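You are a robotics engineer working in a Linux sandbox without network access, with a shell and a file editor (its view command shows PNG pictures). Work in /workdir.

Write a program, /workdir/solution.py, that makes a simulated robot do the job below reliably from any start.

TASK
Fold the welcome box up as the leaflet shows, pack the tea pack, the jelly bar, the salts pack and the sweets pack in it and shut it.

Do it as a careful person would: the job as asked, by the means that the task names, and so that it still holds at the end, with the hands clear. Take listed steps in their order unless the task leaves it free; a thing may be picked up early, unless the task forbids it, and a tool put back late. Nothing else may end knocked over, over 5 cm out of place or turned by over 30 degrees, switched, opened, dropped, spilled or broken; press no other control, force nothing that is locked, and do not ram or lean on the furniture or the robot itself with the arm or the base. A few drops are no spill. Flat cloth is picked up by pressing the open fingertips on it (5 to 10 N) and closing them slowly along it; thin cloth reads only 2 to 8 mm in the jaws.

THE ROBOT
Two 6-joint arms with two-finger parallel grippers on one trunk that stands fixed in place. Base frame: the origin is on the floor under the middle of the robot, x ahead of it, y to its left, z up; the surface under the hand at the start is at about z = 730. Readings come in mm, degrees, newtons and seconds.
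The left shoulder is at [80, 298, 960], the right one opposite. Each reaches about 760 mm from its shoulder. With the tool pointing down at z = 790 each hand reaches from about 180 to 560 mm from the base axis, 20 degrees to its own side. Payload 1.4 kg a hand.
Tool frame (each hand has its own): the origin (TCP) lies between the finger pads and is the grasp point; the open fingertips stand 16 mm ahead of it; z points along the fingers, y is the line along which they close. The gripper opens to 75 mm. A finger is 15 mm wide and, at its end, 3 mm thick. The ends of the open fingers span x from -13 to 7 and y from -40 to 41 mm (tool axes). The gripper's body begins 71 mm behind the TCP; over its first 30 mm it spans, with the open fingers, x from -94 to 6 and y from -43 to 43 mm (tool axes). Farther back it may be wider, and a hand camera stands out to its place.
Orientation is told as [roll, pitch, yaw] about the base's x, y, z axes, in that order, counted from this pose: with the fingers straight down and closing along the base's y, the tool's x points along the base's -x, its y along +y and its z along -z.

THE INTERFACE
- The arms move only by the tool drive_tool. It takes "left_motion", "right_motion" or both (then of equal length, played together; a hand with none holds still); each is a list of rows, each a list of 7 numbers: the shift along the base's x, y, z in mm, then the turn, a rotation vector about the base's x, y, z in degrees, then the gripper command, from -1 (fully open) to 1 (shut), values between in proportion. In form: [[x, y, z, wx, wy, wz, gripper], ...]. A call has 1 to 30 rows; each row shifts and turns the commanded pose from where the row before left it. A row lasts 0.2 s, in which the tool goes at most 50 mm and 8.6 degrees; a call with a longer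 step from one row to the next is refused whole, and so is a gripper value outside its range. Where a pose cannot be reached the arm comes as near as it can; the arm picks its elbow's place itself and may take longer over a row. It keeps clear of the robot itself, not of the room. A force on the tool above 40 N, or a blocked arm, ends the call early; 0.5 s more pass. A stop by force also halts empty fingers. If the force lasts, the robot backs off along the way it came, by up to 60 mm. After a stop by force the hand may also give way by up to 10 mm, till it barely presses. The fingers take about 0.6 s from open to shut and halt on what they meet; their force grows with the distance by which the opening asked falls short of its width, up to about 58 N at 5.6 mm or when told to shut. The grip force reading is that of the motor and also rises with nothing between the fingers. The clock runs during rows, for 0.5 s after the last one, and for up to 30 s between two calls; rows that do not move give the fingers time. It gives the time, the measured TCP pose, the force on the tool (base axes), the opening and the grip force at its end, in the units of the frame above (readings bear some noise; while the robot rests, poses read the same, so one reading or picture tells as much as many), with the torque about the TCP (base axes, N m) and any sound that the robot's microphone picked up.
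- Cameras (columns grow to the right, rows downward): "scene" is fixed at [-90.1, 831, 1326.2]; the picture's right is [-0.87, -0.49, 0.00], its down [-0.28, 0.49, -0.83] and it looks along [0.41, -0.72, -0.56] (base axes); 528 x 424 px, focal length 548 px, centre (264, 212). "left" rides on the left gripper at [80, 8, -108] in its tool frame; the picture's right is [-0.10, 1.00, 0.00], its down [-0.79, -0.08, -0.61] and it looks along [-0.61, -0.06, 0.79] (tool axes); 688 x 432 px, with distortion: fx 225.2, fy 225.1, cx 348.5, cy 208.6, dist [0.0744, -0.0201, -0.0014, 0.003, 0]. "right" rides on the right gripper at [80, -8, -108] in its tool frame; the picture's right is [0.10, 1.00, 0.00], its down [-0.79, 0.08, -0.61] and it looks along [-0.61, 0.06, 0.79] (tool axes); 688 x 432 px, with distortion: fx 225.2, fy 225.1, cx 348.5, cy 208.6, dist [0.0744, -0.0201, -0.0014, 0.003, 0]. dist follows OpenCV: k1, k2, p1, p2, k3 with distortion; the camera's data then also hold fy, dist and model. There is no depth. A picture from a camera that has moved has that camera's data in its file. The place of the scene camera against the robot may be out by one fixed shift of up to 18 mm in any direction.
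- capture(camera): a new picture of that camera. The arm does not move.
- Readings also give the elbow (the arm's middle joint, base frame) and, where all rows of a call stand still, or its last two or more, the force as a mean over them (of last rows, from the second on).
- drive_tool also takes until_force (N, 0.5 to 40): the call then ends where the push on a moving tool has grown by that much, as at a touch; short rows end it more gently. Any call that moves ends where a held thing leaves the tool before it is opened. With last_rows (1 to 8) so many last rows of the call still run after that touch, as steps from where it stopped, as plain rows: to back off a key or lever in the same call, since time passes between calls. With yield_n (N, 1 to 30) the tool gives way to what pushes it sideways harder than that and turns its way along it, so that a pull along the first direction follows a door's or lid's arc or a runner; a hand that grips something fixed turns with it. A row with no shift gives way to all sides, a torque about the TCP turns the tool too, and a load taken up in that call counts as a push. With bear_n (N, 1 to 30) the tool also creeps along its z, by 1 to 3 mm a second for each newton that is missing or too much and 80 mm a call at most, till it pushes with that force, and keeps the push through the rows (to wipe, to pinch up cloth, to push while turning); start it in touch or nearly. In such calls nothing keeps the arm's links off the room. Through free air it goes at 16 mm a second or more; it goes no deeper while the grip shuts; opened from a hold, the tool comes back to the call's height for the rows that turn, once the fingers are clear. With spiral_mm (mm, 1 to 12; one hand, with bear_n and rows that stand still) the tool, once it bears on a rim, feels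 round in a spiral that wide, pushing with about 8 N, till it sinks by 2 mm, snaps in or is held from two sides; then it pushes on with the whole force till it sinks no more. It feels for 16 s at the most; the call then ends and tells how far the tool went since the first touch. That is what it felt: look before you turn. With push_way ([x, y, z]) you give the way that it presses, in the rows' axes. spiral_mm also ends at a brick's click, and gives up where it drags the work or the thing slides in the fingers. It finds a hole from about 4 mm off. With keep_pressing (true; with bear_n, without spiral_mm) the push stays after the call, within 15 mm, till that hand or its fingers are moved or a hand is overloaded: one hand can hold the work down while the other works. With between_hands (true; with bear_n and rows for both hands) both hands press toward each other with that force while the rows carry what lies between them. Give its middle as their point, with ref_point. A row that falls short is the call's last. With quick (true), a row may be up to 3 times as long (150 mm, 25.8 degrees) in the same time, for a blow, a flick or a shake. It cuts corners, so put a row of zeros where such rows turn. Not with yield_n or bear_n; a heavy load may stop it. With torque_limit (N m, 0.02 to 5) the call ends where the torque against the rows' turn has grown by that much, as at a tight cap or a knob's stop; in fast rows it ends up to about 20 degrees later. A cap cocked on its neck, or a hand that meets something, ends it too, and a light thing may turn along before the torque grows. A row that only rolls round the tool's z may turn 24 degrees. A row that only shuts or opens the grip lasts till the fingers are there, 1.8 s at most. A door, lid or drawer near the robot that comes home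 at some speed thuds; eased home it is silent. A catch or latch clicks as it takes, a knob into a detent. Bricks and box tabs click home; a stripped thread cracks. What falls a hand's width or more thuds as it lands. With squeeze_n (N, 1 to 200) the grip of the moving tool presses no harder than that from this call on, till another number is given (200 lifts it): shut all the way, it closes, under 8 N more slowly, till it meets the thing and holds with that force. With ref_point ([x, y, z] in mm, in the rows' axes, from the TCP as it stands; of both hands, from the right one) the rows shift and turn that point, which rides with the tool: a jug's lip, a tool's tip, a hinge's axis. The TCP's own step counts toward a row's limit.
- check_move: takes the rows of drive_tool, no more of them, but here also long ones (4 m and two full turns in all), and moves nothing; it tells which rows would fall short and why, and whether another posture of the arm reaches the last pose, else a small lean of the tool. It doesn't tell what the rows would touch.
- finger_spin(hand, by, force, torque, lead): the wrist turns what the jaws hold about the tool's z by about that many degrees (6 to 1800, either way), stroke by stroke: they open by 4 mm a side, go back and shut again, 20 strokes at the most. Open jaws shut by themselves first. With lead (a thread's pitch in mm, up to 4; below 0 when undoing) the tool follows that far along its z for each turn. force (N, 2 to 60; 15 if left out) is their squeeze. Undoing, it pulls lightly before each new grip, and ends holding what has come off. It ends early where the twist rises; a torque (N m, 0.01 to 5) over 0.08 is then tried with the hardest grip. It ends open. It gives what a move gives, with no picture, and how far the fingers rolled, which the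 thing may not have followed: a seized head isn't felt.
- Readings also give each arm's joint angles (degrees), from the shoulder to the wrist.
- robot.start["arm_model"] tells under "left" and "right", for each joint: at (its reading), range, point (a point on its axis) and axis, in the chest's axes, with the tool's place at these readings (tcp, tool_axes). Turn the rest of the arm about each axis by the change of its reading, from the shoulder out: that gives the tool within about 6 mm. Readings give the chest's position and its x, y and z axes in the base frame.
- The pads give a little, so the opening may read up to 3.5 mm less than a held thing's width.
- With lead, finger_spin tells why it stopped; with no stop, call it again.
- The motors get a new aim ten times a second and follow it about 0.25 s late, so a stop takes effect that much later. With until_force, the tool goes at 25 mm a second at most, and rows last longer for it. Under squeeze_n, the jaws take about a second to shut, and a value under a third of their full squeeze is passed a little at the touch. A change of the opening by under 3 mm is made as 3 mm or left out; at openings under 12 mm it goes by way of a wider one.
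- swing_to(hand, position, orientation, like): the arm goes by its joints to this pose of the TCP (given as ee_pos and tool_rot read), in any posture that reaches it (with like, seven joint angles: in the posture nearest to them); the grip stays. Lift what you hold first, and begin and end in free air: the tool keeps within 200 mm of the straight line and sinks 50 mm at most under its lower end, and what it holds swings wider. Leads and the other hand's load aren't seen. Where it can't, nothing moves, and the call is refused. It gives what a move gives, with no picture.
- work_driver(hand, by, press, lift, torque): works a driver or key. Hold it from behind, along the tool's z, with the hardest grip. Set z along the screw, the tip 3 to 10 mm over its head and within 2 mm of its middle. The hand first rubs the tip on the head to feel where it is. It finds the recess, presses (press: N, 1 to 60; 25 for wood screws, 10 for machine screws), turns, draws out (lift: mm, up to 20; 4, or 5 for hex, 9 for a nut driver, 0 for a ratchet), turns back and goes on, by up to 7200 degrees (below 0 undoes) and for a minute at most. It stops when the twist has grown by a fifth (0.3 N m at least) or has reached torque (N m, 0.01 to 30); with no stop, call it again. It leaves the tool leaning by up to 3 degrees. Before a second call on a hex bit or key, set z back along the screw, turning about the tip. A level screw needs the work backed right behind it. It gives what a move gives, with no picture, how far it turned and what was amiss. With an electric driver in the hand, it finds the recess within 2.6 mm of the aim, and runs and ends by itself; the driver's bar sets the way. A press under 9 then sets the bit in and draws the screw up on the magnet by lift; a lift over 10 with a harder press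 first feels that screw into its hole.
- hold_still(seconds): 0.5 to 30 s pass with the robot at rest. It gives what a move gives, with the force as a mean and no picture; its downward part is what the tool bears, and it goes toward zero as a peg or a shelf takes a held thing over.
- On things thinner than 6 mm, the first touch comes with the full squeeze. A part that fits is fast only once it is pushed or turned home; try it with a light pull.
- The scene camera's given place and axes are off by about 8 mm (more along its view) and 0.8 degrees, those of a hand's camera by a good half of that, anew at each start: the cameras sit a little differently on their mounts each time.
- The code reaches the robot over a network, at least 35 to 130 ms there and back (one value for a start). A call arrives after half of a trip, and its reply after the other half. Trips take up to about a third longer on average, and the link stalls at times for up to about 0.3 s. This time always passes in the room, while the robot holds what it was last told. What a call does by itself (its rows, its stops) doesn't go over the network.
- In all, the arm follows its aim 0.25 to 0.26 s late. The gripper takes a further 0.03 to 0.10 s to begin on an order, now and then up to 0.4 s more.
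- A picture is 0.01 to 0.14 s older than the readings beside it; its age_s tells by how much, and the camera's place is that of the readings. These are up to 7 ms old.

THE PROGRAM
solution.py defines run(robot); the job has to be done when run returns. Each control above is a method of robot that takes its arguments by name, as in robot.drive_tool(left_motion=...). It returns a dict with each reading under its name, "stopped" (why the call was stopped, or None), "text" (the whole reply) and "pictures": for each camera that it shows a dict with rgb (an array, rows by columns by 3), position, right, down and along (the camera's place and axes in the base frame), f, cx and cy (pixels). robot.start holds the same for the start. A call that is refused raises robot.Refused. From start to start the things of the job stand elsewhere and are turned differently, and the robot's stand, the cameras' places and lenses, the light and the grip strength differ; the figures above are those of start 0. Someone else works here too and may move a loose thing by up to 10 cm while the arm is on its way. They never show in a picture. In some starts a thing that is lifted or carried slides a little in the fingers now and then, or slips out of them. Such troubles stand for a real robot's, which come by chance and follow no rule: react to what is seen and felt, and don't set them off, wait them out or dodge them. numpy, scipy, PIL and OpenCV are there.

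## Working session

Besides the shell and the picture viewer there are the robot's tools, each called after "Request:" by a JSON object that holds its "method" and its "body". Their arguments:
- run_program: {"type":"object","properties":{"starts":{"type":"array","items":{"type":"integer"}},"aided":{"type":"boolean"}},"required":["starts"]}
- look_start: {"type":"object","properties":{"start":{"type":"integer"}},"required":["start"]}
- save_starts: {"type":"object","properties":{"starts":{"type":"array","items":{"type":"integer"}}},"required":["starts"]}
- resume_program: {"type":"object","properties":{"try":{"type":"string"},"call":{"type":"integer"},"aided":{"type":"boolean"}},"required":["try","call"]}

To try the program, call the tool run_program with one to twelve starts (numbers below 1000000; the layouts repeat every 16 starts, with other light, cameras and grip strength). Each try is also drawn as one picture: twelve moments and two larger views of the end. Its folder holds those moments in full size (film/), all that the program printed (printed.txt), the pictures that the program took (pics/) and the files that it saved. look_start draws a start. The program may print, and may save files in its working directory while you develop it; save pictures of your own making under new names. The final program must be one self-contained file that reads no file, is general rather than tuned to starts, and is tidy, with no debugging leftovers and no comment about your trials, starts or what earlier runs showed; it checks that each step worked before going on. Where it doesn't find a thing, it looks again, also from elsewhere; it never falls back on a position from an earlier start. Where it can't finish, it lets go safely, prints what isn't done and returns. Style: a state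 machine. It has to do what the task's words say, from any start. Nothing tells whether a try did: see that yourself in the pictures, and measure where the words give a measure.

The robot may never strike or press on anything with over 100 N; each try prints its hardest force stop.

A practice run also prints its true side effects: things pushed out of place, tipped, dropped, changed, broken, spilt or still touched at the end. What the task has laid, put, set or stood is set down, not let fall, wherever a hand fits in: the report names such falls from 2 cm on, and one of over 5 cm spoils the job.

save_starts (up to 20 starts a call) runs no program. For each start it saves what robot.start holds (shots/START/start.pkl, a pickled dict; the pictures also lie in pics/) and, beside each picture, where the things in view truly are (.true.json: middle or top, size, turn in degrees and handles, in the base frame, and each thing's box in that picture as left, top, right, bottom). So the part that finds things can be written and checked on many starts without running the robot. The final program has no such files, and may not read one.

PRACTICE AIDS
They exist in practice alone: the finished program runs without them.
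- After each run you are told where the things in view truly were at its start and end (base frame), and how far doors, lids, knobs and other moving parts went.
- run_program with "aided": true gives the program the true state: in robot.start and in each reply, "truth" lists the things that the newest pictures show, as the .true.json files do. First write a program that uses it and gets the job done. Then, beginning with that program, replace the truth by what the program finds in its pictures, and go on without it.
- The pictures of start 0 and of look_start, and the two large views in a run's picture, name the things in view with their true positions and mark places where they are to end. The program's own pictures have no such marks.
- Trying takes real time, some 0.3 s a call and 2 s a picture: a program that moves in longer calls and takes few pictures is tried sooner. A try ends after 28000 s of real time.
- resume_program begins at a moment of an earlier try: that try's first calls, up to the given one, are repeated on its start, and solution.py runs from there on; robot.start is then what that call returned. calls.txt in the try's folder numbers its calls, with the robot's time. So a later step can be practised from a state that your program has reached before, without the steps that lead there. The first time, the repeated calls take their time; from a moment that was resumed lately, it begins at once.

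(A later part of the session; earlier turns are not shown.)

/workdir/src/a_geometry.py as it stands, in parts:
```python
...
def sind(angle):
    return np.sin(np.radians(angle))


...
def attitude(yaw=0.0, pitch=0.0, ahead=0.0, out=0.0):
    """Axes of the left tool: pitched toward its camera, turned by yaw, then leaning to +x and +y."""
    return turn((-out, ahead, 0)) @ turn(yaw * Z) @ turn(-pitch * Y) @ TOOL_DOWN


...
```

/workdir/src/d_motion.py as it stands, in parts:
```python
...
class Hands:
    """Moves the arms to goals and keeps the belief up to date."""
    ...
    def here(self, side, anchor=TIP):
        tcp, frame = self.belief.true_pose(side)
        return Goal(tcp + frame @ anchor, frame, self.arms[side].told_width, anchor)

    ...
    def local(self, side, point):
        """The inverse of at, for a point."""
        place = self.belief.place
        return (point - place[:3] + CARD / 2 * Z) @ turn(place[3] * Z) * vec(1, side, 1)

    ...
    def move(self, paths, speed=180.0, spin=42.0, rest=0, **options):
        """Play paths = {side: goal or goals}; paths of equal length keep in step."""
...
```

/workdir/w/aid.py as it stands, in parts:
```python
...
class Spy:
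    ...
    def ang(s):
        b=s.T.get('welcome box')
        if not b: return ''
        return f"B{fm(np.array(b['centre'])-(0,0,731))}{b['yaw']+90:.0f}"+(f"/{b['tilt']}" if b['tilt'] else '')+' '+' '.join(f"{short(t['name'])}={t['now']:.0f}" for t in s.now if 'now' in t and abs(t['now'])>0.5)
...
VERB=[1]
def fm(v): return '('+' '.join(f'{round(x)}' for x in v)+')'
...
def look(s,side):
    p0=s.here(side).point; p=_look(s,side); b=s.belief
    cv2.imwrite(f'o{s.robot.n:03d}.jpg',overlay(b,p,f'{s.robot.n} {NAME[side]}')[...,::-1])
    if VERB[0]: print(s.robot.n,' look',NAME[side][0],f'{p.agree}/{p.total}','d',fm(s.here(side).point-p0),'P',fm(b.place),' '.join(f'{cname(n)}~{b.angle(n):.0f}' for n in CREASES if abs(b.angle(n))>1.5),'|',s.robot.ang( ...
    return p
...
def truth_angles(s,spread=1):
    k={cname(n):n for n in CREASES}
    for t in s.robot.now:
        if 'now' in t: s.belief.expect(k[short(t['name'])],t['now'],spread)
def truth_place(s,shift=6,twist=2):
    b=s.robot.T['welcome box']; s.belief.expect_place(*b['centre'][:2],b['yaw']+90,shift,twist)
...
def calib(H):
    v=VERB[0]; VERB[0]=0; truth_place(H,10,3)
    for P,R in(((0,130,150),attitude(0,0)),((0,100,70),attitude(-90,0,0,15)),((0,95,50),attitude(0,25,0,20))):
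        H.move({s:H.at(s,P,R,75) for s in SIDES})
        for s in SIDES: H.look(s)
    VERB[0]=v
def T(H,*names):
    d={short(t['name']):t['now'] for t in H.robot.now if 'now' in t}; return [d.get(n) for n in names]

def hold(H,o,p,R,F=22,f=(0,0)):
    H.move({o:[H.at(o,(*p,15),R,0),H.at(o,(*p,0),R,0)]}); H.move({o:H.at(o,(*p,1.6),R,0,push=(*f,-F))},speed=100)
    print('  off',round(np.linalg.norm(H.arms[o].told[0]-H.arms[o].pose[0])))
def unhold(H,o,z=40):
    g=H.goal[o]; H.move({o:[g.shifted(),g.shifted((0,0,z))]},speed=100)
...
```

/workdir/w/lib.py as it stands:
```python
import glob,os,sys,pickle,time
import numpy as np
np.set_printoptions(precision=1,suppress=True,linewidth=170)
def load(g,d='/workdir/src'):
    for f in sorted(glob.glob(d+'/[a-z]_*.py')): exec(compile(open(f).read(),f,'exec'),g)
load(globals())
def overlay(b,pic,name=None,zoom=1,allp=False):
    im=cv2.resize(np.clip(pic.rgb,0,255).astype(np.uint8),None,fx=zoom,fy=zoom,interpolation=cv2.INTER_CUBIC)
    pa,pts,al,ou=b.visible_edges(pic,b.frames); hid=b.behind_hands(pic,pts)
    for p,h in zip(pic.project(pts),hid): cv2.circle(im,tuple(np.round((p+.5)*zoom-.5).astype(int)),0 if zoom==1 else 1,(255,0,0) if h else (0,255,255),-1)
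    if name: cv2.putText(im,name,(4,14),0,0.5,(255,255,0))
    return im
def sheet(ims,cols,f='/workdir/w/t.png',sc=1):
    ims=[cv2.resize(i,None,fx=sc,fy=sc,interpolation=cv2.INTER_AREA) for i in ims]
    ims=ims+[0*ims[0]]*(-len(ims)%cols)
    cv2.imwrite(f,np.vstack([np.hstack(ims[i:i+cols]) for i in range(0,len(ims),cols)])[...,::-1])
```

```bash
cd /workdir; for r in 005_start0 006_start0 007_start13 008_start13 009_start13 010_start13 013_start13 014_start29; do echo "== $r"; grep -v "^import\|^from" runs/$r/solution.py | cut -c1-190 | tail -n 16 | head -16; done | head -150
```

```text
== 005_start0
    touch(d,'left'); print(d.tip('left'))
    d.go(left=[d.by('left',(0,0,-0.1))]); 
    d.go(left=[d.by('left',(0,0,-15))]); 
    touch(d,'right'); print(d.tip('right',oR))
    z=d.tip('right',oR)[2]
    d.go(right=[d.by('right',(0,0,0.1))]); 
    d.go(right=[d.by('right',(35,0,0))],v=60); print(d.tip('right',oR)); d.angles()
    d.pic('right')
    for i in range(6):
        d.go(right=[d.by('right',(1,0,6))]); print(d.tip('right',oR)); d.angles()
    d.pic('right');d.pic('left');d.angles()
    for x,z in((-80,25),(-60,35),(-45,35),(-30,30),(-15,20)):
        d.go(right=[d.at('right',(x,-50,z),RR,-1,oR)],v=60); print(d.tip('right',oR)); d.angles()
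        d.go(right=[d.at('right',(x-35,-50,z),RR,-1,oR)],v=60); print(d.tip('right',oR)); d.angles()
    d.pic('right');d.pic('left');d.pic('scene');d.angles()
    d.save()
== 006_start0
    d.look('left'); d.look('right')
    d.go(left=[d.at('left',(30,70,15),RL,1)],right=[d.at('right',(-123,-50,30),RR,-1,oR)])
    touch(d,'left',22); print(d.tip('left')); d.B=d.box(); d.look('right')
    d.go(right=[d.at('right',(-123,-50,15),RR,-1,oR)])
    touch(d,'right',5); print(d.tip('right',oR))
    for i in range(4):
        d.go(right=[d.by('right',(10,0,0))],v=60); print(d.tip('right',oR)); d.angles()
    d.pic('right')
    for i in range(6):
        d.go(right=[d.by('right',(1,0,6))]); print(d.tip('right',oR)); d.angles()
    d.pic('right');d.pic('left');d.angles()
    for x,z in((-80,25),(-60,35),(-45,35),(-30,30),(-15,20)):
        d.go(right=[d.at('right',(x,-50,z),RR,-1,oR)],v=60); print(d.tip('right',oR)); d.angles()
        d.go(right=[d.at('right',(x-35,-50,z),RR,-1,oR)],v=60); print(d.tip('right',oR)); d.angles()
    d.pic('right');d.pic('left');d.pic('scene');d.angles()
    d.save()
== 007_start13
    d.look('left'); d.look('right')
    d.go(left=[d.at('left',(30,10,15),RL,1)],right=[d.at('right',(-123,Y,30),RR,-1,oR)])
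    touch(d,'left'); hold(d,'left'); d.B=d.box(); d.look('right')
    d.go(right=[d.at('right',(-123,Y,15),RR,-1,oR)])
    touch(d,'right',5)
    for i in range(4):
        d.go(right=[d.by('right',(10,0,0))],v=60)
    d.pic('right')
    for i in range(5):
        d.go(right=[d.by('right',(1,0,6))])
    d.pic('right');d.pic('left')
    for x,z in((-80,25),(-60,35),(-45,35),(-30,30),(-15,20)):
        d.go(right=[d.at('right',(x,Y,z),RR,-1,oR)],v=60)
        d.go(right=[d.at('right',(x-35,Y,z),RR,-1,oR)],v=60)
    d.pic('right');d.pic('left');d.pic('scene');d.angles()
    d.save()
== 008_start13
def run(robot):
    quiet(); d=DevV(robot); d.B=d.box(); h='right'; Y=-35
    d.go(left=[([300,400,960],rpy(0,0,0))],right=[d.at(h,(-84,Y,130),ori(90),-1)],v=200)
    d.look(h)
    d.go(right=[d.at(h,(-84,Y,20),ori(90),-1)]); d.B=d.box(); d.look(h)
    d.go(right=[d.at(h,(-84,Y,15),ori(90),-1)])
    touch(d,h); z=d.tip(h)[2]
    d.go(right=[d.by(h,(0,0,-16))]); d.pic(h)
    d.go(right=[d.by(h,(0,0,0),gw(66))]*3); d.pic(h)
    d.go(right=[d.by(h,(0,0,0),gw(62))]*3); d.pic(h)
    for a,w in ((5,60),(10,58),(15,56),(20,52),(25,45),(25,35),(25,20)):
        d.go(right=[d.at(h,(-52,Y,z-16),ori(90,-a),gw(w),(0,-w/2,16))]*3); d.pic(h)
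    d.go(right=[d.by(h,(0,0,0),-1)]*3); 
    d.go(right=[d.by(h,(0,0,80))]); d.pic(h)
    d.save()
== 009_start13
def run(robot):
    quiet(); d=DevV(robot); d.B=d.box(); h='right'; Y=-35
    d.go(left=[([300,400,960],rpy(0,0,0))],right=[d.at(h,(-84,Y,130),ori(90),-1)],v=200)
    d.look(h)
    d.go(right=[d.at(h,(-84,Y,50),ori(90),-1)]); d.B=d.box(); d.look(h)
    d.go(right=[d.at(h,(-84,Y,15),ori(90),-1)])
    touch(d,h); z=d.tip(h)[2]
    d.go(right=[d.by(h,(0,0,-16))]); d.pic(h)
    d.go(right=[d.by(h,(0,0,0),gw(66))]*3); d.pic(h)
    d.go(right=[d.by(h,(0,0,0),gw(62))]*3); d.pic(h)
    for a,w in ((5,60),(10,58),(15,56),(20,52),(25,45),(25,35),(25,20)):
        d.go(right=[d.at(h,(-52,Y,z-16),ori(90,-a),gw(w),(0,-w/2,16))]*3); d.pic(h)
    d.go(right=[d.by(h,(0,0,0),-1)]*3); 
    d.go(right=[d.by(h,(0,0,80))]); d.pic(h)
    d.save()
== 010_start13
    d.look(h)
    d.go(right=[d.at(h,(-84,Y,50),ori(90),-1)]); d.B=d.box(); d.look(h)
    d.go(right=[d.at(h,(-82,Y,15),ori(90),-1)])
    touch(d,h); z=d.tip(h)[2]
    d.go(right=[d.by(h,(0,0,-16))])
    d.go(right=[d.by(h,(0,0,0),gw(66))]*3)
    d.go(right=[d.by(h,(0,0,0),gw(62))]*3); d.pic(h)
    for a,w in ((5,59),(10,59),(15,56),(20,56),(30,56)):
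        d.go(right=[d.at(h,(-52,Y,z-16),ori(90,a),gw(w),(0,-w/2,16))]*2); d.pic(h)
    d.go(right=[d.by(h,(0,0,0),-1)]*3); d.pic(h)
    d.go(right=[d.at(h,(-50,Y,z-10),ori(90,0),-1,(0,-37.5,16))]); d.pic(h)
    for w in (50,30,15,5):
        d.go(right=[d.at(h,(-52,Y,z-6),ori(90,0),gw(w),(0,-w/2,16))]*3); d.pic(h)
        d.go(right=[d.at(h,(-52,Y,z-6),ori(90,0),gw(w+25),(0,-w/2-12.5,16))]*3)
    d.go(right=[d.by(h,(0,0,80))]); d.pic(h)
    d.save()
== 013_start13
            H.move({s:H.at(s,(0,60,1.6),R,75,f,push=(0,0,-4))},speed=40); H.look(s)
            g=H.here(s,H.goal[s].anchor); print('TOUCH',pitch,out,H.local(s,g.point),'down in tool',np.round(-g.frame[2],3).tolist())
            H.move({s:H.at(s,(0,60,12),R,75,f)})
        return
    pitch=(0,0,25,12)[k]; s=RIGHT
    H.move({LEFT:H.at(LEFT,(0,10,15),attitude(0,25,0,20),0),s:H.at(s,(0,220,15),attitude(0,pitch,0,7),75,1)})
    H.move({LEFT:H.at(LEFT,(0,10,1.6),attitude(0,25,0,20),0,push=(0,0,-15))},speed=50); H.look(s)
    H.move({s:H.at(s,(0,216,0),attitude(0,pitch,0,7),75,1,push=(0,0,-2))},speed=40)
    H.move({s:H.at(s,(0,209,0),attitude(0,pitch,0,7),75,1,push=(0,-4.5,-2))},speed=40); H.look(s)
    def pose(a):
        p=vec(0,152.5+56.5*cosd(a),56.5*sind(a)); return H.at(s,p,attitude(0,pitch,0,7+a),75,1,push=(0,-3*cosd(a),-3*sind(a)))
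    for a in(5,10,20,30,40,50,60):
        H.move({s:pose(a)},speed=60,spin=25)
    truth_angles(H); H.look(s)
    H.move({s:H.at(s,(0,230,60),attitude(0,pitch,0,45),75,1)}); truth_angles(H); H.look(s)
    mark(H,'a')
== 014_start29
    pitch=(0,25)[k]
    for lam,F in((0,5),(5,5),(12,5),(-5,5),(0,8),(5,8),(12,8),(20,8),(5,3),(35,5),(60,5)):
        R=attitude(0,pitch if lam<50 else 10,0,lam); w=75 if lam>2 else 30
        if lam<=2: A=lambda p,f=(0,0,0): H.at(s,p,R,75,-1,push=f,anchor=TIP-2*Y)
        else: A=lambda p,f=(0,0,0): H.at(s,p,R,75,1,push=f)
        if lam==0: A=lambda p,f=(0,0,0): H.at(s,p,attitude(0,pitch,0,2),75,1,push=f)
        H.move({s:[A((0,218,10))]}); H.move({s:[A((0,218,0)),A((0,218,0),(0,0,-2))]},speed=50)
        o=f'lam{lam} F{F} z{H.miss(s)[2]:.1f} Fz{H.arms[s].force[2]:.1f}'
        H.move({s:[A((0,209,0),(0,0,-2)),A((0,209,0),(0,-F,-2))]},speed=60); o+=f' e{fm(H.miss(s))} F{fm(H.arms[s].force)}'
        for z in(8,16,24):
            H.move({s:A((0,209-z*z/150,z),(0,-F,-F*z/100))},speed=60); o+=f" | {fm(H.local(s,H.here(s,H.goal[s].anchor).point)[1:])} {fm(H.arms[s].force[1:])} {T(H,'ROW','RWT','RIW')}"
        print(o,robot.ang()[:20])
        H.move({s:[A((0,215,24))]},speed=100)
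        if max(x or 0 for x in T(H,'ROW','RWT','RIW'))>1.5:
            print('   left',T(H,'ROW','RWT','RIW'))
        H.look(s)
```

```bash
cd /workdir; cat > solution.py <<'EOF'
import sys; sys.path.insert(0,'/workdir/w')
from aid import *
def flick(H,s,name,p,d,R,w,fg,C,lift,back=0):
    p=vec(*p,0); d=vec(*d,0); A=lambda q,f=(0,0,0): H.at(s,q,R,w,fg,push=f)
    H.move({s:A(p-d*10+25*Z)}); H.look(s)
    H.move({s:[A(p-d*(10+back)),A(p-d*(10+back),-2*Z),A(p-d*back,-2*Z),A(p-d*back,C*d-2*Z)]},speed=60)
    o=f'{name} C{C} e{fm(H.local(s,H.here(s,H.goal[s].anchor).point)-p)} F{fm(H.arms[s].force)}'
    if lift:
        H.move({s:[A(p+lift*Z,C*d)]},speed=245); o+=f' up{fm(H.local(s,H.here(s,H.goal[s].anchor).point)-p)} F{fm(H.arms[s].force)} {robot_.ang()}'
    else: o+=' '+robot_.ang()
    H.move({s:A(p-d*12+35*Z)},speed=150); truth_angles(H); H.look(s); print(o,'->',robot_.ang())
@main
def run(robot,st):
    global robot_; robot_=robot
    H=Hands(robot); k=(st-13)//16
    calib(H); VERB[0]=0
    RH=attitude(-90,15,0,5)
    def holder(o,p):
        H.move({o:H.at(o,(*p,50),RH,0),-o:H.at(-o,(50,170,80),attitude(0,10),60)}); truth_place(H,3,1); H.look(o); hold(H,o,p,RH,20)
    holder(LEFT,(30,20)); s=RIGHT
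    if k==2:
        for pt in(25,10,0,-10,-20,-30):
            R=attitude(-90,pt); H.move({s:H.at(s,(0,290,12),R,0)}); H.look(s); H.move({s:[H.at(s,(0,290,3),R,0),H.at(s,(0,290,2),R,0,push=(0,0,-3))]},speed=40); print('touch',pt,H.local(s,H.here(s).point),H.arms[s].force); H.move({s:H.at(s,(0,290,20),R,0)})
        H.move({s:H.at(s,(0,220,40),attitude(0,0),0)})
        for pt in(-30,-20,-10,5):
            flick(H,s,f'xscoop{pt}',(0,209),(0,-1),attitude(80,pt),0,0,5,0 if pt<-15 else 30)
        return
    def mode(pitch): return (attitude(0,pitch,0,6),60,1) if k==0 else (attitude(0,pitch,0,0),0,0)
    b=3*k
    flick(H,s,'chain',(0,209),(0,-1),*mode(20),5,40,b)
    flick(H,s,'ear',(78,140.5),(0,-1),*mode(20),3,28,b)
    flick(H,s,'wing',(182,132.8),(0,-1),*mode(20),4,35,b)
    unhold(H,LEFT); holder(RIGHT,(30,20)); s=LEFT
    flick(H,s,'ear',(78,140.5),(0,-1),*mode(20),4,20,b)
    flick(H,s,'wing',(182,132.8),(0,-1),*mode(20),5,45,b)
    H.move({s:H.at(s,(0,170,90),attitude(-45,10),60)})
    flick(H,s,'front',(-112.7,55),(1,0),*((attitude(-90,25,-6,5),60,-1) if k==0 else (attitude(-90,25,0,5),0,0)),6,45,b)
    unhold(H,RIGHT)
EOF
```

```text
(no output)
```

Request:
{"method": "run_program", "body": {"starts": [13,29,45], "aided": true}}

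```text
start 13: the program ran to its end; ended at 64 s after 56 calls; force stops 0; side effects: none; picture: runs/019_start13/film.png
truly, at the start (base frame, mm): welcome box middle [361.0, -5.0, 731.0], turned -91.0 degrees; tea pack middle [442.0, 287.0, 738.0], turned -10.0 degrees; welcome box inside top [365.0, -6.0, 732.0], turned -91.0 degrees; jelly bar middle [342.0, 247.0, 738.0], turned -78.0 degrees; salts pack middle [350.0, -344.0, 738.0], turned 119.0 degrees; sweets pack middle [513.0, -325.0, 738.0], turned 50.0 degrees; welcome box right wall top middle [358.0, -158.0, 731.0], turned to 0.0 degrees (shut 90.0, open 0.0); welcome box right outer wall middle [359.0, -127.0, 731.0], turned to -0.0 degrees (shut 90.0, open 0.0); welcome box right inner wall middle [358.0, -189.0, 731.0], turned to 0.0 degrees (shut 90.0, open 0.0); welcome box right back ear middle [442.0, -122.0, 731.0], turned to 0.0 degrees (shut 90.0, open 0.0); welcome box right front ear middle [276.0, -120.0, 731.0], turned to -0.0 degrees (shut 90.0, open 0.0); welcome box left front ear middle [280.0, 111.0, 731.0], turned to -0.0 degrees (shut 90.0, open 0.0); welcome box left outer wall middle [363.0, 116.0, 731.0], turned to -0.0 degrees (shut 90.0, open 0.0); welcome box left wall top middle [363.0, 147.0, 731.0], turned to 0.0 degrees (shut 90.0, open 0.0); welcome box left inner wall middle [364.0, 178.0, 731.0], turned to 0.0 degrees (shut 90.0, open 0.0); welcome box back wall middle [445.0, -7.0, 731.0], turned to -0.0 degrees (shut 90.0, open 0.0)
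truly, at the end (base frame, mm): welcome box middle [361.0, -5.0, 731.0], turned -91.0 degrees; tea pack middle [442.0, 287.0, 738.0], turned -10.0 degrees; welcome box inside top [365.0, -5.0, 732.0], turned -91.0 degrees; jelly bar middle [342.0, 247.0, 738.0], turned -78.0 degrees; salts pack middle [350.0, -344.0, 738.0], turned 119.0 degrees; welcome box back wall middle [445.0, -7.0, 731.0], turned to 0.0 degrees (shut 90.0, open 0.0); welcome box left front ear middle [280.0, 112.0, 731.0], turned to 0.0 degrees (shut 90.0, open 0.0); welcome box front wall middle [277.0, -4.0, 731.0], turned to 0.7 degrees (shut 90.0, open 0.0); welcome box right outer wall middle [359.0, -127.0, 731.0], turned to 0.0 degrees (shut 90.0, open 0.0); welcome box right back ear middle [442.0, -122.0, 731.0], turned to 0.0 degrees (shut 90.0, open 0.0); welcome box left outer wall middle [363.0, 117.0, 731.0], turned to 0.0 degrees (shut 90.0, open 0.0); welcome box left wall top middle [364.0, 147.0, 731.0], turned to -0.0 degrees (shut 90.0, open 0.0); welcome box right wall top middle [358.0, -158.0, 731.0], turned to 0.2 degrees (shut 90.0, open 0.0); welcome box lid middle [529.0, -8.0, 731.0], turned to 0.3 degrees (shut 90.0, open 0.0); welcome box left back ear middle [446.0, 109.0, 731.0], turned to 0.0 degrees (shut 90.0, open 0.0); welcome box right front ear middle [276.0, -119.0, 731.0], turned to 0.0 degrees (shut 90.0, open 0.0)
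truly, parts that move: welcome box right wall top turns from 90 (shut) to 0 (open) degrees: 0 at the start, 0 to 0.2 on the way, 0.2 at the end; welcome box right outer wall turns from 90 (shut) to 0 (open) degrees: -0 at the start, -0 to -0 on the way, 0 at the end; welcome box right inner wall turns from 90 (shut) to 0 (open) degrees: 0 at the start, 0 to 0.3 on the way, 0.3 at the end; welcome box right back ear turns from 90 (shut) to 0 (open) degrees: 0 at the start, 0 to 0 on the way, 0 at the end; welcome box right front ear turns from 90 (shut) to 0 (open) degrees: -0 at the start, -0 to -0 on the way, 0 at the end; welcome box left front ear turns from 90 (shut) to 0 (open) degrees: -0 at the start, -0 to -0 on the way, 0 at the end; welcome box left outer wall turns from 90 (shut) to 0 (open) degrees: -0 at the start, -0 to 0.1 on the way, 0 at the end; welcome box left wall top turns from 90 (shut) to 0 (open) degrees: 0 at the start, 0 to 0 on the way, -0 at the end

start 29: the program ran to its end; ended at 62 s after 56 calls; force stops 0; side effects: none; picture: runs/019_start29/film.png
truly, at the start (base frame, mm): welcome box middle [361.0, -5.0, 731.0], turned -91.0 degrees; tea pack middle [442.0, 287.0, 738.0], turned -10.0 degrees; welcome box inside top [365.0, -6.0, 732.0], turned -91.0 degrees; jelly bar middle [342.0, 247.0, 738.0], turned -78.0 degrees; salts pack middle [350.0, -344.0, 738.0], turned 119.0 degrees; sweets pack middle [513.0, -325.0, 738.0], turned 50.0 degrees; welcome box left inner wall middle [364.0, 178.0, 731.0], turned to 0.0 degrees (shut 90.0, open 0.0); welcome box left wall top middle [363.0, 147.0, 731.0], turned to 0.0 degrees (shut 90.0, open 0.0); welcome box left outer wall middle [363.0, 116.0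, 731.0], turned to -0.0 degrees (shut 90.0, open 0.0); welcome box left front ear middle [280.0, 111.0, 731.0], turned to -0.0 degrees (shut 90.0, open 0.0); welcome box left back ear middle [446.0, 109.0, 731.0], turned to 0.0 degrees (shut 90.0, open 0.0); welcome box left lid wing middle [532.0, 98.0, 731.0], turned to 0.0 degrees (shut 90.0, open 0.0); welcome box front wall middle [277.0, -4.0, 731.0], turned to 0.0 degrees (shut 90.0, open 0.0); welcome box back wall middle [445.0, -7.0, 731.0], turned to -0.0 degrees (shut 90.0, open 0.0); welcome box right front ear middle [276.0, -120.0, 731.0], turned to -0.0 degrees (shut 90.0, open 0.0); welcome box right wall top middle [358.0, -158.0, 731.0], turned to 0.0 degrees (shut 90.0, open 0.0)
truly, at the end (base frame, mm): welcome box middle [361.0, -5.0, 731.0], turned -91.0 degrees; tea pack middle [442.0, 287.0, 738.0], turned -10.0 degrees; welcome box inside top [365.0, -5.0, 732.0], turned -91.0 degrees; jelly bar middle [342.0, 247.0, 738.0], turned -78.0 degrees; salts pack middle [350.0, -344.0, 738.0], turned 119.0 degrees; sweets pack middle [513.0, -325.0, 738.0], turned 50.0 degrees; welcome box back wall middle [445.0, -7.0, 731.0], turned to 0.0 degrees (shut 90.0, open 0.0); welcome box left front ear middle [280.0, 112.0, 731.0], turned to 0.0 degrees (shut 90.0, open 0.0); welcome box front wall middle [277.0, -4.0, 731.0], turned to 0.5 degrees (shut 90.0, open 0.0); welcome box right outer wall middle [359.0, -127.0, 731.0], turned to 0.5 degrees (shut 90.0, open 0.0); welcome box right back ear middle [442.0, -122.0, 731.0], turned to 0.1 degrees (shut 90.0, open 0.0); welcome box right wall top middle [358.0, -158.0, 732.0], turned to 0.9 degrees (shut 90.0, open 0.0); welcome box left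 outer wall middle [363.0, 117.0, 731.0], turned to 0.0 degrees (shut 90.0, open 0.0); welcome box lid middle [529.0, -8.0, 731.0], turned to -0.1 degrees (shut 90.0, open 0.0); welcome box right front ear middle [276.0, -119.0, 731.0], turned to 0.0 degrees (shut 90.0, open 0.0); welcome box left back ear middle [446.0, 109.0, 731.0], turned to 0.0 degrees (shut 90.0, open 0.0)
truly, parts that move: welcome box left inner wall turns from 90 (shut) to 0 (open) degrees: 0 at the start, 0 to 0 on the way, -0 at the end; welcome box left wall top turns from 90 (shut) to 0 (open) degrees: 0 at the start, 0 to 0 on the way, -0 at the end; welcome box left outer wall turns from 90 (shut) to 0 (open) degrees: -0 at the start, -0 to -0 on the way, 0 at the end; welcome box left front ear turns from 90 (shut) to 0 (open) degrees: -0 at the start, -0 to -0 on the way, 0 at the end; welcome box left back ear turns from 90 (shut) to 0 (open) degrees: 0 at the start, 0 to 0 on the way, 0 at the end; welcome box left lid wing turns from 90 (shut) to 0 (open) degrees: 0 at the start, 0 to 0.8 on the way, 0.8 at the end; welcome box front wall turns from 90 (shut) to 0 (open) degrees: 0 at the start, 0 to 0.5 on the way, 0.5 at the end; welcome box back wall turns from 90 (shut) to 0 (open) degrees: -0 at the start, -0 to 0.1 on the way, 0 at the end

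start 45: the program ran to its end; ended at 64 s after 64 calls; force stops 1, the hardest at 40 N; side effects: none; picture: runs/019_start45/film.png
truly, at the start (base frame, mm): welcome box middle [361.0, -5.0, 731.0], turned -91.0 degrees; tea pack middle [442.0, 287.0, 738.0], turned -10.0 degrees; welcome box inside top [365.0, -6.0, 732.0], turned -91.0 degrees; jelly bar middle [342.0, 247.0, 738.0], turned -78.0 degrees; salts pack middle [350.0, -344.0, 738.0], turned 119.0 degrees; sweets pack middle [513.0, -325.0, 738.0], turned 50.0 degrees; welcome box right inner wall middle [358.0, -189.0, 731.0], turned to 0.0 degrees (shut 90.0, open 0.0); welcome box right wall top middle [358.0, -158.0, 731.0], turned to 0.0 degrees (shut 90.0, open 0.0); welcome box left front ear middle [280.0, 111.0, 731.0], turned to -0.0 degrees (shut 90.0, open 0.0); welcome box left outer wall middle [363.0, 116.0, 731.0], turned to -0.0 degrees (shut 90.0, open 0.0); welcome box right outer wall middle [359.0, -127.0, 731.0], turned to -0.0 degrees (shut 90.0, open 0.0); welcome box left wall top middle [363.0, 147.0, 731.0], turned to 0.0 degrees (shut 90.0, open 0.0); welcome box left inner wall middle [364.0, 178.0, 731.0], turned to 0.0 degrees (shut 90.0, open 0.0); welcome box right front ear middle [276.0, -120.0, 731.0], turned to -0.0 degrees (shut 90.0, open 0.0); welcome box right back ear middle [442.0, -122.0, 731.0], turned to 0.0 degrees (shut 90.0, open 0.0); welcome box front wall middle [277.0, -4.0, 731.0], turned to 0.0 degrees (shut 90.0, open 0.0)
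truly, at the end (base frame, mm): welcome box middle [361.0, 6.0, 731.0], turned -91.0 degrees; tea pack middle [442.0, 287.0, 738.0], turned -10.0 degrees; welcome box inside top [365.0, 6.0, 732.0], turned -91.0 degrees; jelly bar middle [343.0, 257.0, 738.0], turned -80.0 degrees; salts pack middle [350.0, -332.0, 738.0], turned 119.0 degrees; sweets pack middle [513.0, -325.0, 738.0], turned 50.0 degrees; welcome box back wall middle [445.0, 4.0, 731.0], turned to -0.0 degrees (shut 90.0, open 0.0); welcome box right inner wall middle [357.0, -178.0, 731.0], turned to -0.0 degrees (shut 90.0, open 0.0); welcome box right wall top middle [358.0, -147.0, 731.0], turned to -0.0 degrees (shut 90.0, open 0.0); welcome box left outer wall middle [363.0, 128.0, 731.0], turned to -0.0 degrees (shut 90.0, open 0.0); welcome box front wall middle [277.0, 7.0, 731.0], turned to -0.0 degrees (shut 90.0, open 0.0); welcome box left back ear middle [446.0, 119.0, 731.0], turned to 0.0 degrees (shut 90.0, open 0.0); welcome box right outer wall middle [358.0, -116.0, 731.0], turned to 0.0 degrees (shut 90.0, open 0.0); welcome box left wall top middle [364.0, 158.0, 731.0], turned to 0.0 degrees (shut 90.0, open 0.0); welcome box left front ear middle [280.0, 123.0, 731.0], turned to 0.0 degrees (shut 90.0, open 0.0); welcome box right back ear middle [441.0, -112.0, 731.0], turned to 0.0 degrees (shut 90.0, open 0.0)
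truly, parts that move: welcome box right inner wall turns from 90 (shut) to 0 (open) degrees: 0 at the start, 0 to 0 on the way, -0 at the end; welcome box right wall top turns from 90 (shut) to 0 (open) degrees: 0 at the start, 0 to 0 on the way, -0 at the end; welcome box left front ear turns from 90 (shut) to 0 (open) degrees: -0 at the start, -0 to -0 on the way, 0 at the end; welcome box left outer wall turns from 90 (shut) to 0 (open) degrees: -0 at the start, -0 to -0 on the way, -0 at the end; welcome box right outer wall turns from 90 (shut) to 0 (open) degrees: -0 at the start, -0 to -0 on the way, 0 at the end; welcome box left wall top turns from 90 (shut) to 0 (open) degrees: 0 at the start, 0 to 0 on the way, 0 at the end; welcome box left inner wall turns from 90 (shut) to 0 (open) degrees: 0 at the start, 0 to 0 on the way, 0 at the end; welcome box right front ear turns from 90 (shut) to 0 (open) degrees: -0 at the start, -0 to -0 on the way, 0 at the end
```

```bash
cd /workdir; for s in 13 29 45; do cut -c1-220 runs/019_start$s/out.txt; echo; done
```

```text
  off 76
chain C5 e(0 -4 1) F(0 -5 2) up(10 -19 43) F(0 -1 0) B(361 -5 0)-1  -> B(361 -5 0)-1 
ear C3 e(0 -2 1) F(-1 -3 0) up(3 -14 30) F(1 1 -1) B(361 -5 0)-1  -> B(361 -5 0)-1 
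wing C4 e(-1 -4 1) F(0 -3 3) up(-1 -21 32) F(0 0 -1) B(361 -5 0)-1  -> B(361 -5 0)-1 
  off 75
ear C4 e(-3 -2 1) F(0 4 1) up(6 -19 24) F(0 0 0) B(361 -5 0)-1  -> B(361 -5 0)-1 
wing C5 e(-2 -5 1) F(2 4 3) up(-1 -34 48) F(0 0 0) B(361 -5 0)-1  -> B(361 -5 0)-1 
front C6 e(4 5 0) F(-6 1 0) up(41 -17 61) F(0 0 0) B(361 -5 0)-1 FW=1 -> B(361 -5 0)-1 FW=1

  off 77
chain C5 e(-3 -2 -1) F(0 -5 1) up(9 -24 45) F(0 0 0) B(361 -5 0)-1 RIW=1 RWT=1 ROW=1 -> B(361 -5 0)-1 RIW=1 RWT=1 ROW=1
ear C3 e(-2 0 0) F(0 -3 1) up(4 -16 27) F(0 0 -1) B(361 -5 0)-1 ROW=1 RWT=1 RIW=1 -> B(361 -5 0)-1 RWT=1 RIW=1 ROW=1
wing C4 e(-1 -4 1) F(0 -3 2) up(1 -27 35) F(3 2 0) B(361 -5 0)-1 RLW=1 ROW=1 -> B(361 -5 0)-1 RLW=1 ROW=1
  off 77
ear C4 e(-3 0 0) F(-1 3 2) up(2 -19 22) F(2 -1 0) B(361 -5 0)-1 ROW=1 RWT=1 -> B(361 -5 0)-1 ROW=1 RWT=1
wing C5 e(-3 -4 0) F(-1 5 1) up(1 -32 50) F(1 0 -2) B(361 -5 0)-1 LLW=1 RWT=1 -> B(361 -5 0)-1 LLW=1 RWT=1
front C6 e(2 6 0) F(-6 1 2) up(42 -15 61) F(0 0 -1) B(361 -5 0)-1 RWT=1 -> B(361 -5 0)-1 RWT=1

  off 76
touch 25 [ -2.5 290.3  -0. ] [-0.7  0.6  0. ]
touch 10 [ -1.6 288.3   1.6] [ 0.9 -1.   0.5]
touch 0 [ -2.7 287.7   0.1] [-0.2  0.6  1. ]
touch -10 [ -0.9 288.6   2.5] [-0.6  0.   6.2]
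touch -20 [  1.6 288.7   5.4] [-1.4  0.4  4.5]
touch -30 [  1.8 289.1   7.5] [-0.4  1.2  5. ]
xscoop-30 C5 e(2 -6 9) F(1 -2 6) B(361 -5 0)-1  -> B(361 -5 0)-1 
 !!  stopped in row 7 (right hand): the force on the tool passed its limit at 40 N (the readings are from after the stop); the commanded pose is now the measured one  off [83, 8]
50 r(-1 211 25) e(0 0 0) F(0 0 0) B(361 -6 0)-1 
xscoop-20 C5 e(-1 2 25) F(0 0 0) B(361 -6 0)-1  -> B(361 -6 0)-1 
xscoop-10 C5 e(-1 -17 6) F(1 0 0) up(-2 -19 36) F(0 0 0) B(361 -6 0)-1  -> B(361 -6 0)-1 
xscoop5 C5 e(1 -21 3) F(1 0 0) up(3 -22 35) F(0 0 -1) B(361 6 0)-1  -> B(361 6 0)-1 
```

```bash
cd /workdir; grep "^lam\|left" runs/014_start29/out.txt | sed 's/B\[.*//' | cut -c1-200; for s in 13 29 45; do echo "-- $s"; grep -v look runs/013_start$s/out.txt | grep "RIW\|RWT\|ROW" | cut -c1-150 | head -8; done; grep -h "FW\|front wall" runs/010_start13/printed.txt runs/007_start13/printed.txt runs/006_start0/printed.txt | cut -c1-150 | head -30
```

```text
lam0 F5 z-1.0 Fz5.0 e(-3.4 2.3 -0.9) F(-2.2 -2.8 3.8) | (205 4.1) (-3.2 -1.8) [1.5, 0.8, 0.7] | (204 12.6) (-4.1 0.4) [2.2, 4.6, 4.4] | (201 21) (-3.9 0.5) [0.9, 9.9, 9.9] 
lam5 F5 z-0.2 Fz3.9 e(-1.9 3.1 -0.4) F(-1.4 -3.9 -0.2) | (205 4.3) (-4.4 -0.3) [1.9, 0.5, 0.4] | (204 12.7) (-4.5 0.2) [2.2, 4.5, 4.3] | (201 21) (-4.5 0.4) [1.3, 9.5, 9.4] 
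lam12 F5 z-0.2 Fz6.7 e(-1.7 3.9 0.1) F(-0.6 -4.9 2.7) | (205 6.0) (-4.1 -1.0) [2.2, 1.1, 0.9] | (204 13.4) (-3.8 0.6) [2.2, 4.7, 4.5] | (200 23) (-2.4 0.1) [3.8, 10.6, 10.3] 
lam-5 F5 z-1.4 Fz3.5 e(-3.5 1.6 -0.9) F(-0.7 -4.4 3.5) | (207 5.4) (-5.8 -0.5) [-0.0, 3.1, 3.2] | (205 13.4) (-4.1 -0.6) [0.0, 7.1, 7.2] | (202 22) (-4.2 1.0) [0.8, 10.7, 10.6] 
lam0 F8 z-0.6 Fz2.2 e(-1.8 6.4 -0.5) F(0.8 -7.0 1.4) | (202 5.5) (-5.9 -1.1) [1.6, 1.5, 1.4] | (201 14.1) (-6.6 -0.4) [-0.0, 7.3, 7.4] | (198 22) (-6.1 2.1) [-0.0, 11.3, 11.9] 
lam5 F8 z-0.6 Fz3.4 e(-2.4 5.1 -0.0) F(-0.8 -6.2 2.1) | (203 5.2) (-5.2 0.2) [1.7, 1.5, 1.3] | (202 13.2) (-6.7 0.7) [-0.0, 7.0, 7.3] | (200 21) (-6.7 1.3) [-0.0, 11.1, 11.5] 
lam12 F8 z-0.4 Fz5.4 e(-3.7 4.5 0.4) F(-1.8 -8.4 5.6) | (204 4.9) (-5.1 0.1) [1.9, 1.9, 1.7] | (202 13.9) (-6.7 0.1) [-0.0, 8.0, 8.4] | (195 21) (-4.4 0.9) [-0.0, 16.2, 16.3] 
   left [0.1, 2.4, 2.8]
lam20 F8 z0.0 Fz4.7 e(-3.9 6.4 0.4) F(0.6 -6.7 0.3) | (200 7.7) (-5.7 0.8) [-0.0, 7.8, 8.5] | (197 16.2) (-4.4 0.7) [-0.0, 12.7, 13.4] | (192 24) (-4.8 1.3) [-0.0, 16.5, 18.9] 
   left [0.0, 3.1, 5.0]
lam5 F3 z-0.2 Fz2.9 e(-1.8 -2.1 -0.2) F(-0.5 -3.8 5.0) | (203 5.0) (-3.0 0.1) [0.4, 4.8, 6.5] | (202 13.4) (-3.3 -0.3) [2.4, 7.1, 8.8] | (200 21) (-1.0 -1.0) [3.6, 9.8, 11.5] 
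   left [0.0, 3.3, 5.1]
lam35 F5 z-0.2 Fz1.0 e(-7.5 11.5 1.7) F(0.6 -0.1 -1.1) | (193 9.4) (0.1 -0.8) [6.1, 6.3, 7.7] | (190 18.4) (-0.5 -0.1) [9.1, 7.6, 9.0] | (188 26) (-0.6 0.9) [11.7, 8.9, 10.2] 
   left [0.0, 3.2, 5.0]
lam60 F5 z-0.9 Fz2.4 e(-7.7 10.9 1.8) F(-0.8 0.6 1.2) | (196 12.6) (-0.4 -0.9) [4.7, 4.6, 6.1] | (195 18.8) (-2.2 -1.1) [6.7, 5.6, 7.1] | (194 25) (-1.5 -1.8) [8.9, 6.8, 8.2] 
   left [0.1, 3.1, 5.0]
-- 13
-- 29
16 t18 r (0.8 208 4.5) e(0.8 1.0 -0.4) F(0.3 -2.2 -0.3) w75 B[361, -5, 731]-1 RIW=1 RWT=2 ROW=2 
17 t19 r (-0.3 197 10.6) e(-0.4 10.7 0.8) F(1.4 -0.3 0.4) w75 B[361, -5, 731]-1 RIW=1 RWT=1 
18 t20 r (-0.8 194 21) e(-0.9 11.2 1.9) F(0.4 0.8 -0.4) w75 B[361, -5, 731]-1 RIW=1 RWT=1 
19 t21 r (-1.6 193 31) e(-1.6 8.0 3.0) F(0.3 -0.2 0.4) w75 B[361, -6, 731]-1 RIW=1 RWT=1 
20 t22 r (-1.5 191 37) e(-1.5 4.7 0.9) F(0.0 0.4 0.2) w75 B[361, -6, 731]-1 RIW=1 RWT=1 
21 t23 r (-2.2 187 40) e(-2.2 1.7 -3.3) F(-1.1 1.1 0.6) w75 B[361, -6, 731]-1 RIW=1 RWT=1 
22 t24 r (-1.1 181 42) e(-1.1 -0.3 -6.9) F(-1.6 0.2 0.7) w75 B[361, -6, 731]-1 RIW=1 RWT=1 
24 t25 r (0.4 231 59) e(0.4 -0.7 -1.4) F(1.2 0.1 -0.1) w75 B[361, -6, 731]-1 RIW=1 RWT=1 
-- 45
16 t17 r (-3.0 209 2.3) e(-3.0 -0.6 -2.6) F(0.9 -3.0 -0.9) w75 B[361, -6, 731]-1 ROW=1 
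17 t18 r (-3.1 209 7.7) e(-3.1 -1.1 -2.1) F(-0.3 -2.5 -0.2) w75 B[361, -6, 731]-1 RIW=1 RWT=2 ROW=2 
```

```bash
cd /workdir; grep "min x" runs/015_start13/out.txt | cut -c1-40 | tr '\n' ';'; cat > solution.py <<'EOF'
import sys; sys.path.insert(0,'/workdir/w')
from aid import *
def flick(H,s,name,p,d,R,w,fg,C,D,L,zs):
    p=vec(*p,0); d=vec(*d,0); A=lambda q,f=(0,0,0): H.at(s,q,R,w,fg,push=f)
    H.move({s:A(p-d*10+25*Z)}); H.look(s)
    pos=lambda: H.local(s,H.here(s,H.goal[s].anchor).point)-p
    H.move({s:[A(p-d*8),A(p-d*8,-2*Z),A(p,-2*Z),A(p,2*d-2*Z),A(p,2*d-D*Z),A(p,(C+0.3*D)*d-D*Z)]},speed=60); z0=pos()[2]
    o=f'{name} C{C} D{D} e{fm(pos())} F{fm(H.arms[s].force)} {T(H,name)[0]}'
    for z in zs:
        H.move({s:[A(p+z*Z+d*z*z/2/L,C*d)]},speed=60); a=T(H,name)[0]
        o+=f' | {pos()@d:.0f} z{pos()[2]-z0:.1f} C{-H.arms[s].force@H.at(s,d,R,0,push=d).push:.1f} a{a} h{L*sind(a or 0):.1f}'
    H.move({s:A(p-d*12+35*Z)},speed=150); truth_angles(H); H.look(s); print(o,'->',T(H,name),H.robot.ang()[:15])
@main
def run(robot,st):
    H=Hands(robot); k=(st-13)//16
    calib(H); VERB[0]=0
    RH=attitude(-90,15,0,5)
    def holder(o,p):
        H.move({o:H.at(o,(*p,50),RH,0),-o:H.at(-o,(50,170,80),attitude(0,10),60)}); truth_place(H,3,1); H.look(o); hold(H,o,p,RH,23)
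    holder(LEFT,(45,20)); s=RIGHT
    lam,D=((12,6),(20,10),(4,6))[k]; R=attitude(0,25,0,lam)
    flick(H,s,'RBE',(78,140.5),(0,-1),R,70,1,4,D,50,(6,12,18,24))
    flick(H,s,'RLW',(182,132.8),(0,-1),R,70,1,5.5,D,48,(6,12,18,24))
    unhold(H,LEFT); holder(RIGHT,(30,20)); s=LEFT
    flick(H,s,'LBE',(78,140.5),(0,-1),R,70,1,6,D,50,(6,12,18,24))
    H.move({s:H.at(s,(0,170,90),attitude(-45,10),60)})
    flick(H,s,'FW',(-112.7,55),(1,0),attitude(-90,25,-lam,5),70,-1,7,D,57,(6,12,18,24))
    unhold(H,RIGHT)
EOF
```

```text
N6 50 0 min x 200.625 row 2 (row 2: the ;N6 50 25 min x 200.625 row 2 (row 2: the;N15 50 0 min x 217.5 row 2 (row 2: the a;N15 50 25 min x 217.5 row 2 (row 2: the ;N25 50 0 min x 234.375 row 2 (row 2: the;N25 50 25 min x 234.375 row 2 (row 2: th;N35 50 0 min x 251.25 row 2 (row 2: the ;N35 50 25 min x 251.25 row 2 (row 2: the;N20out 50 10 min x 234.375 row 2 (row 2:;F 0 0 min x 310.3125 row 2 (row 2: the a;F 90 30 min x 310.3125 row 2 (row 2: the;F 90 80 min x 192.1875 row 2 (row 2: the;F35 0 0 min x 318.75 row 2 (row 2: the a;Fo45 200 0 min x 310.3125 row 2 (row 2: ;T60 0 180 min x 183.75 row 2 (row 2: the;T90 0 170 min x 285.0 row 2 (row 2: the ;T0 300 10 min x 209.0625 row 2 (row 2: t;T90 300 10 min x 225.9375 row 2 (row 2: ;Thigh 100 170 min x 158.4375 ;
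```

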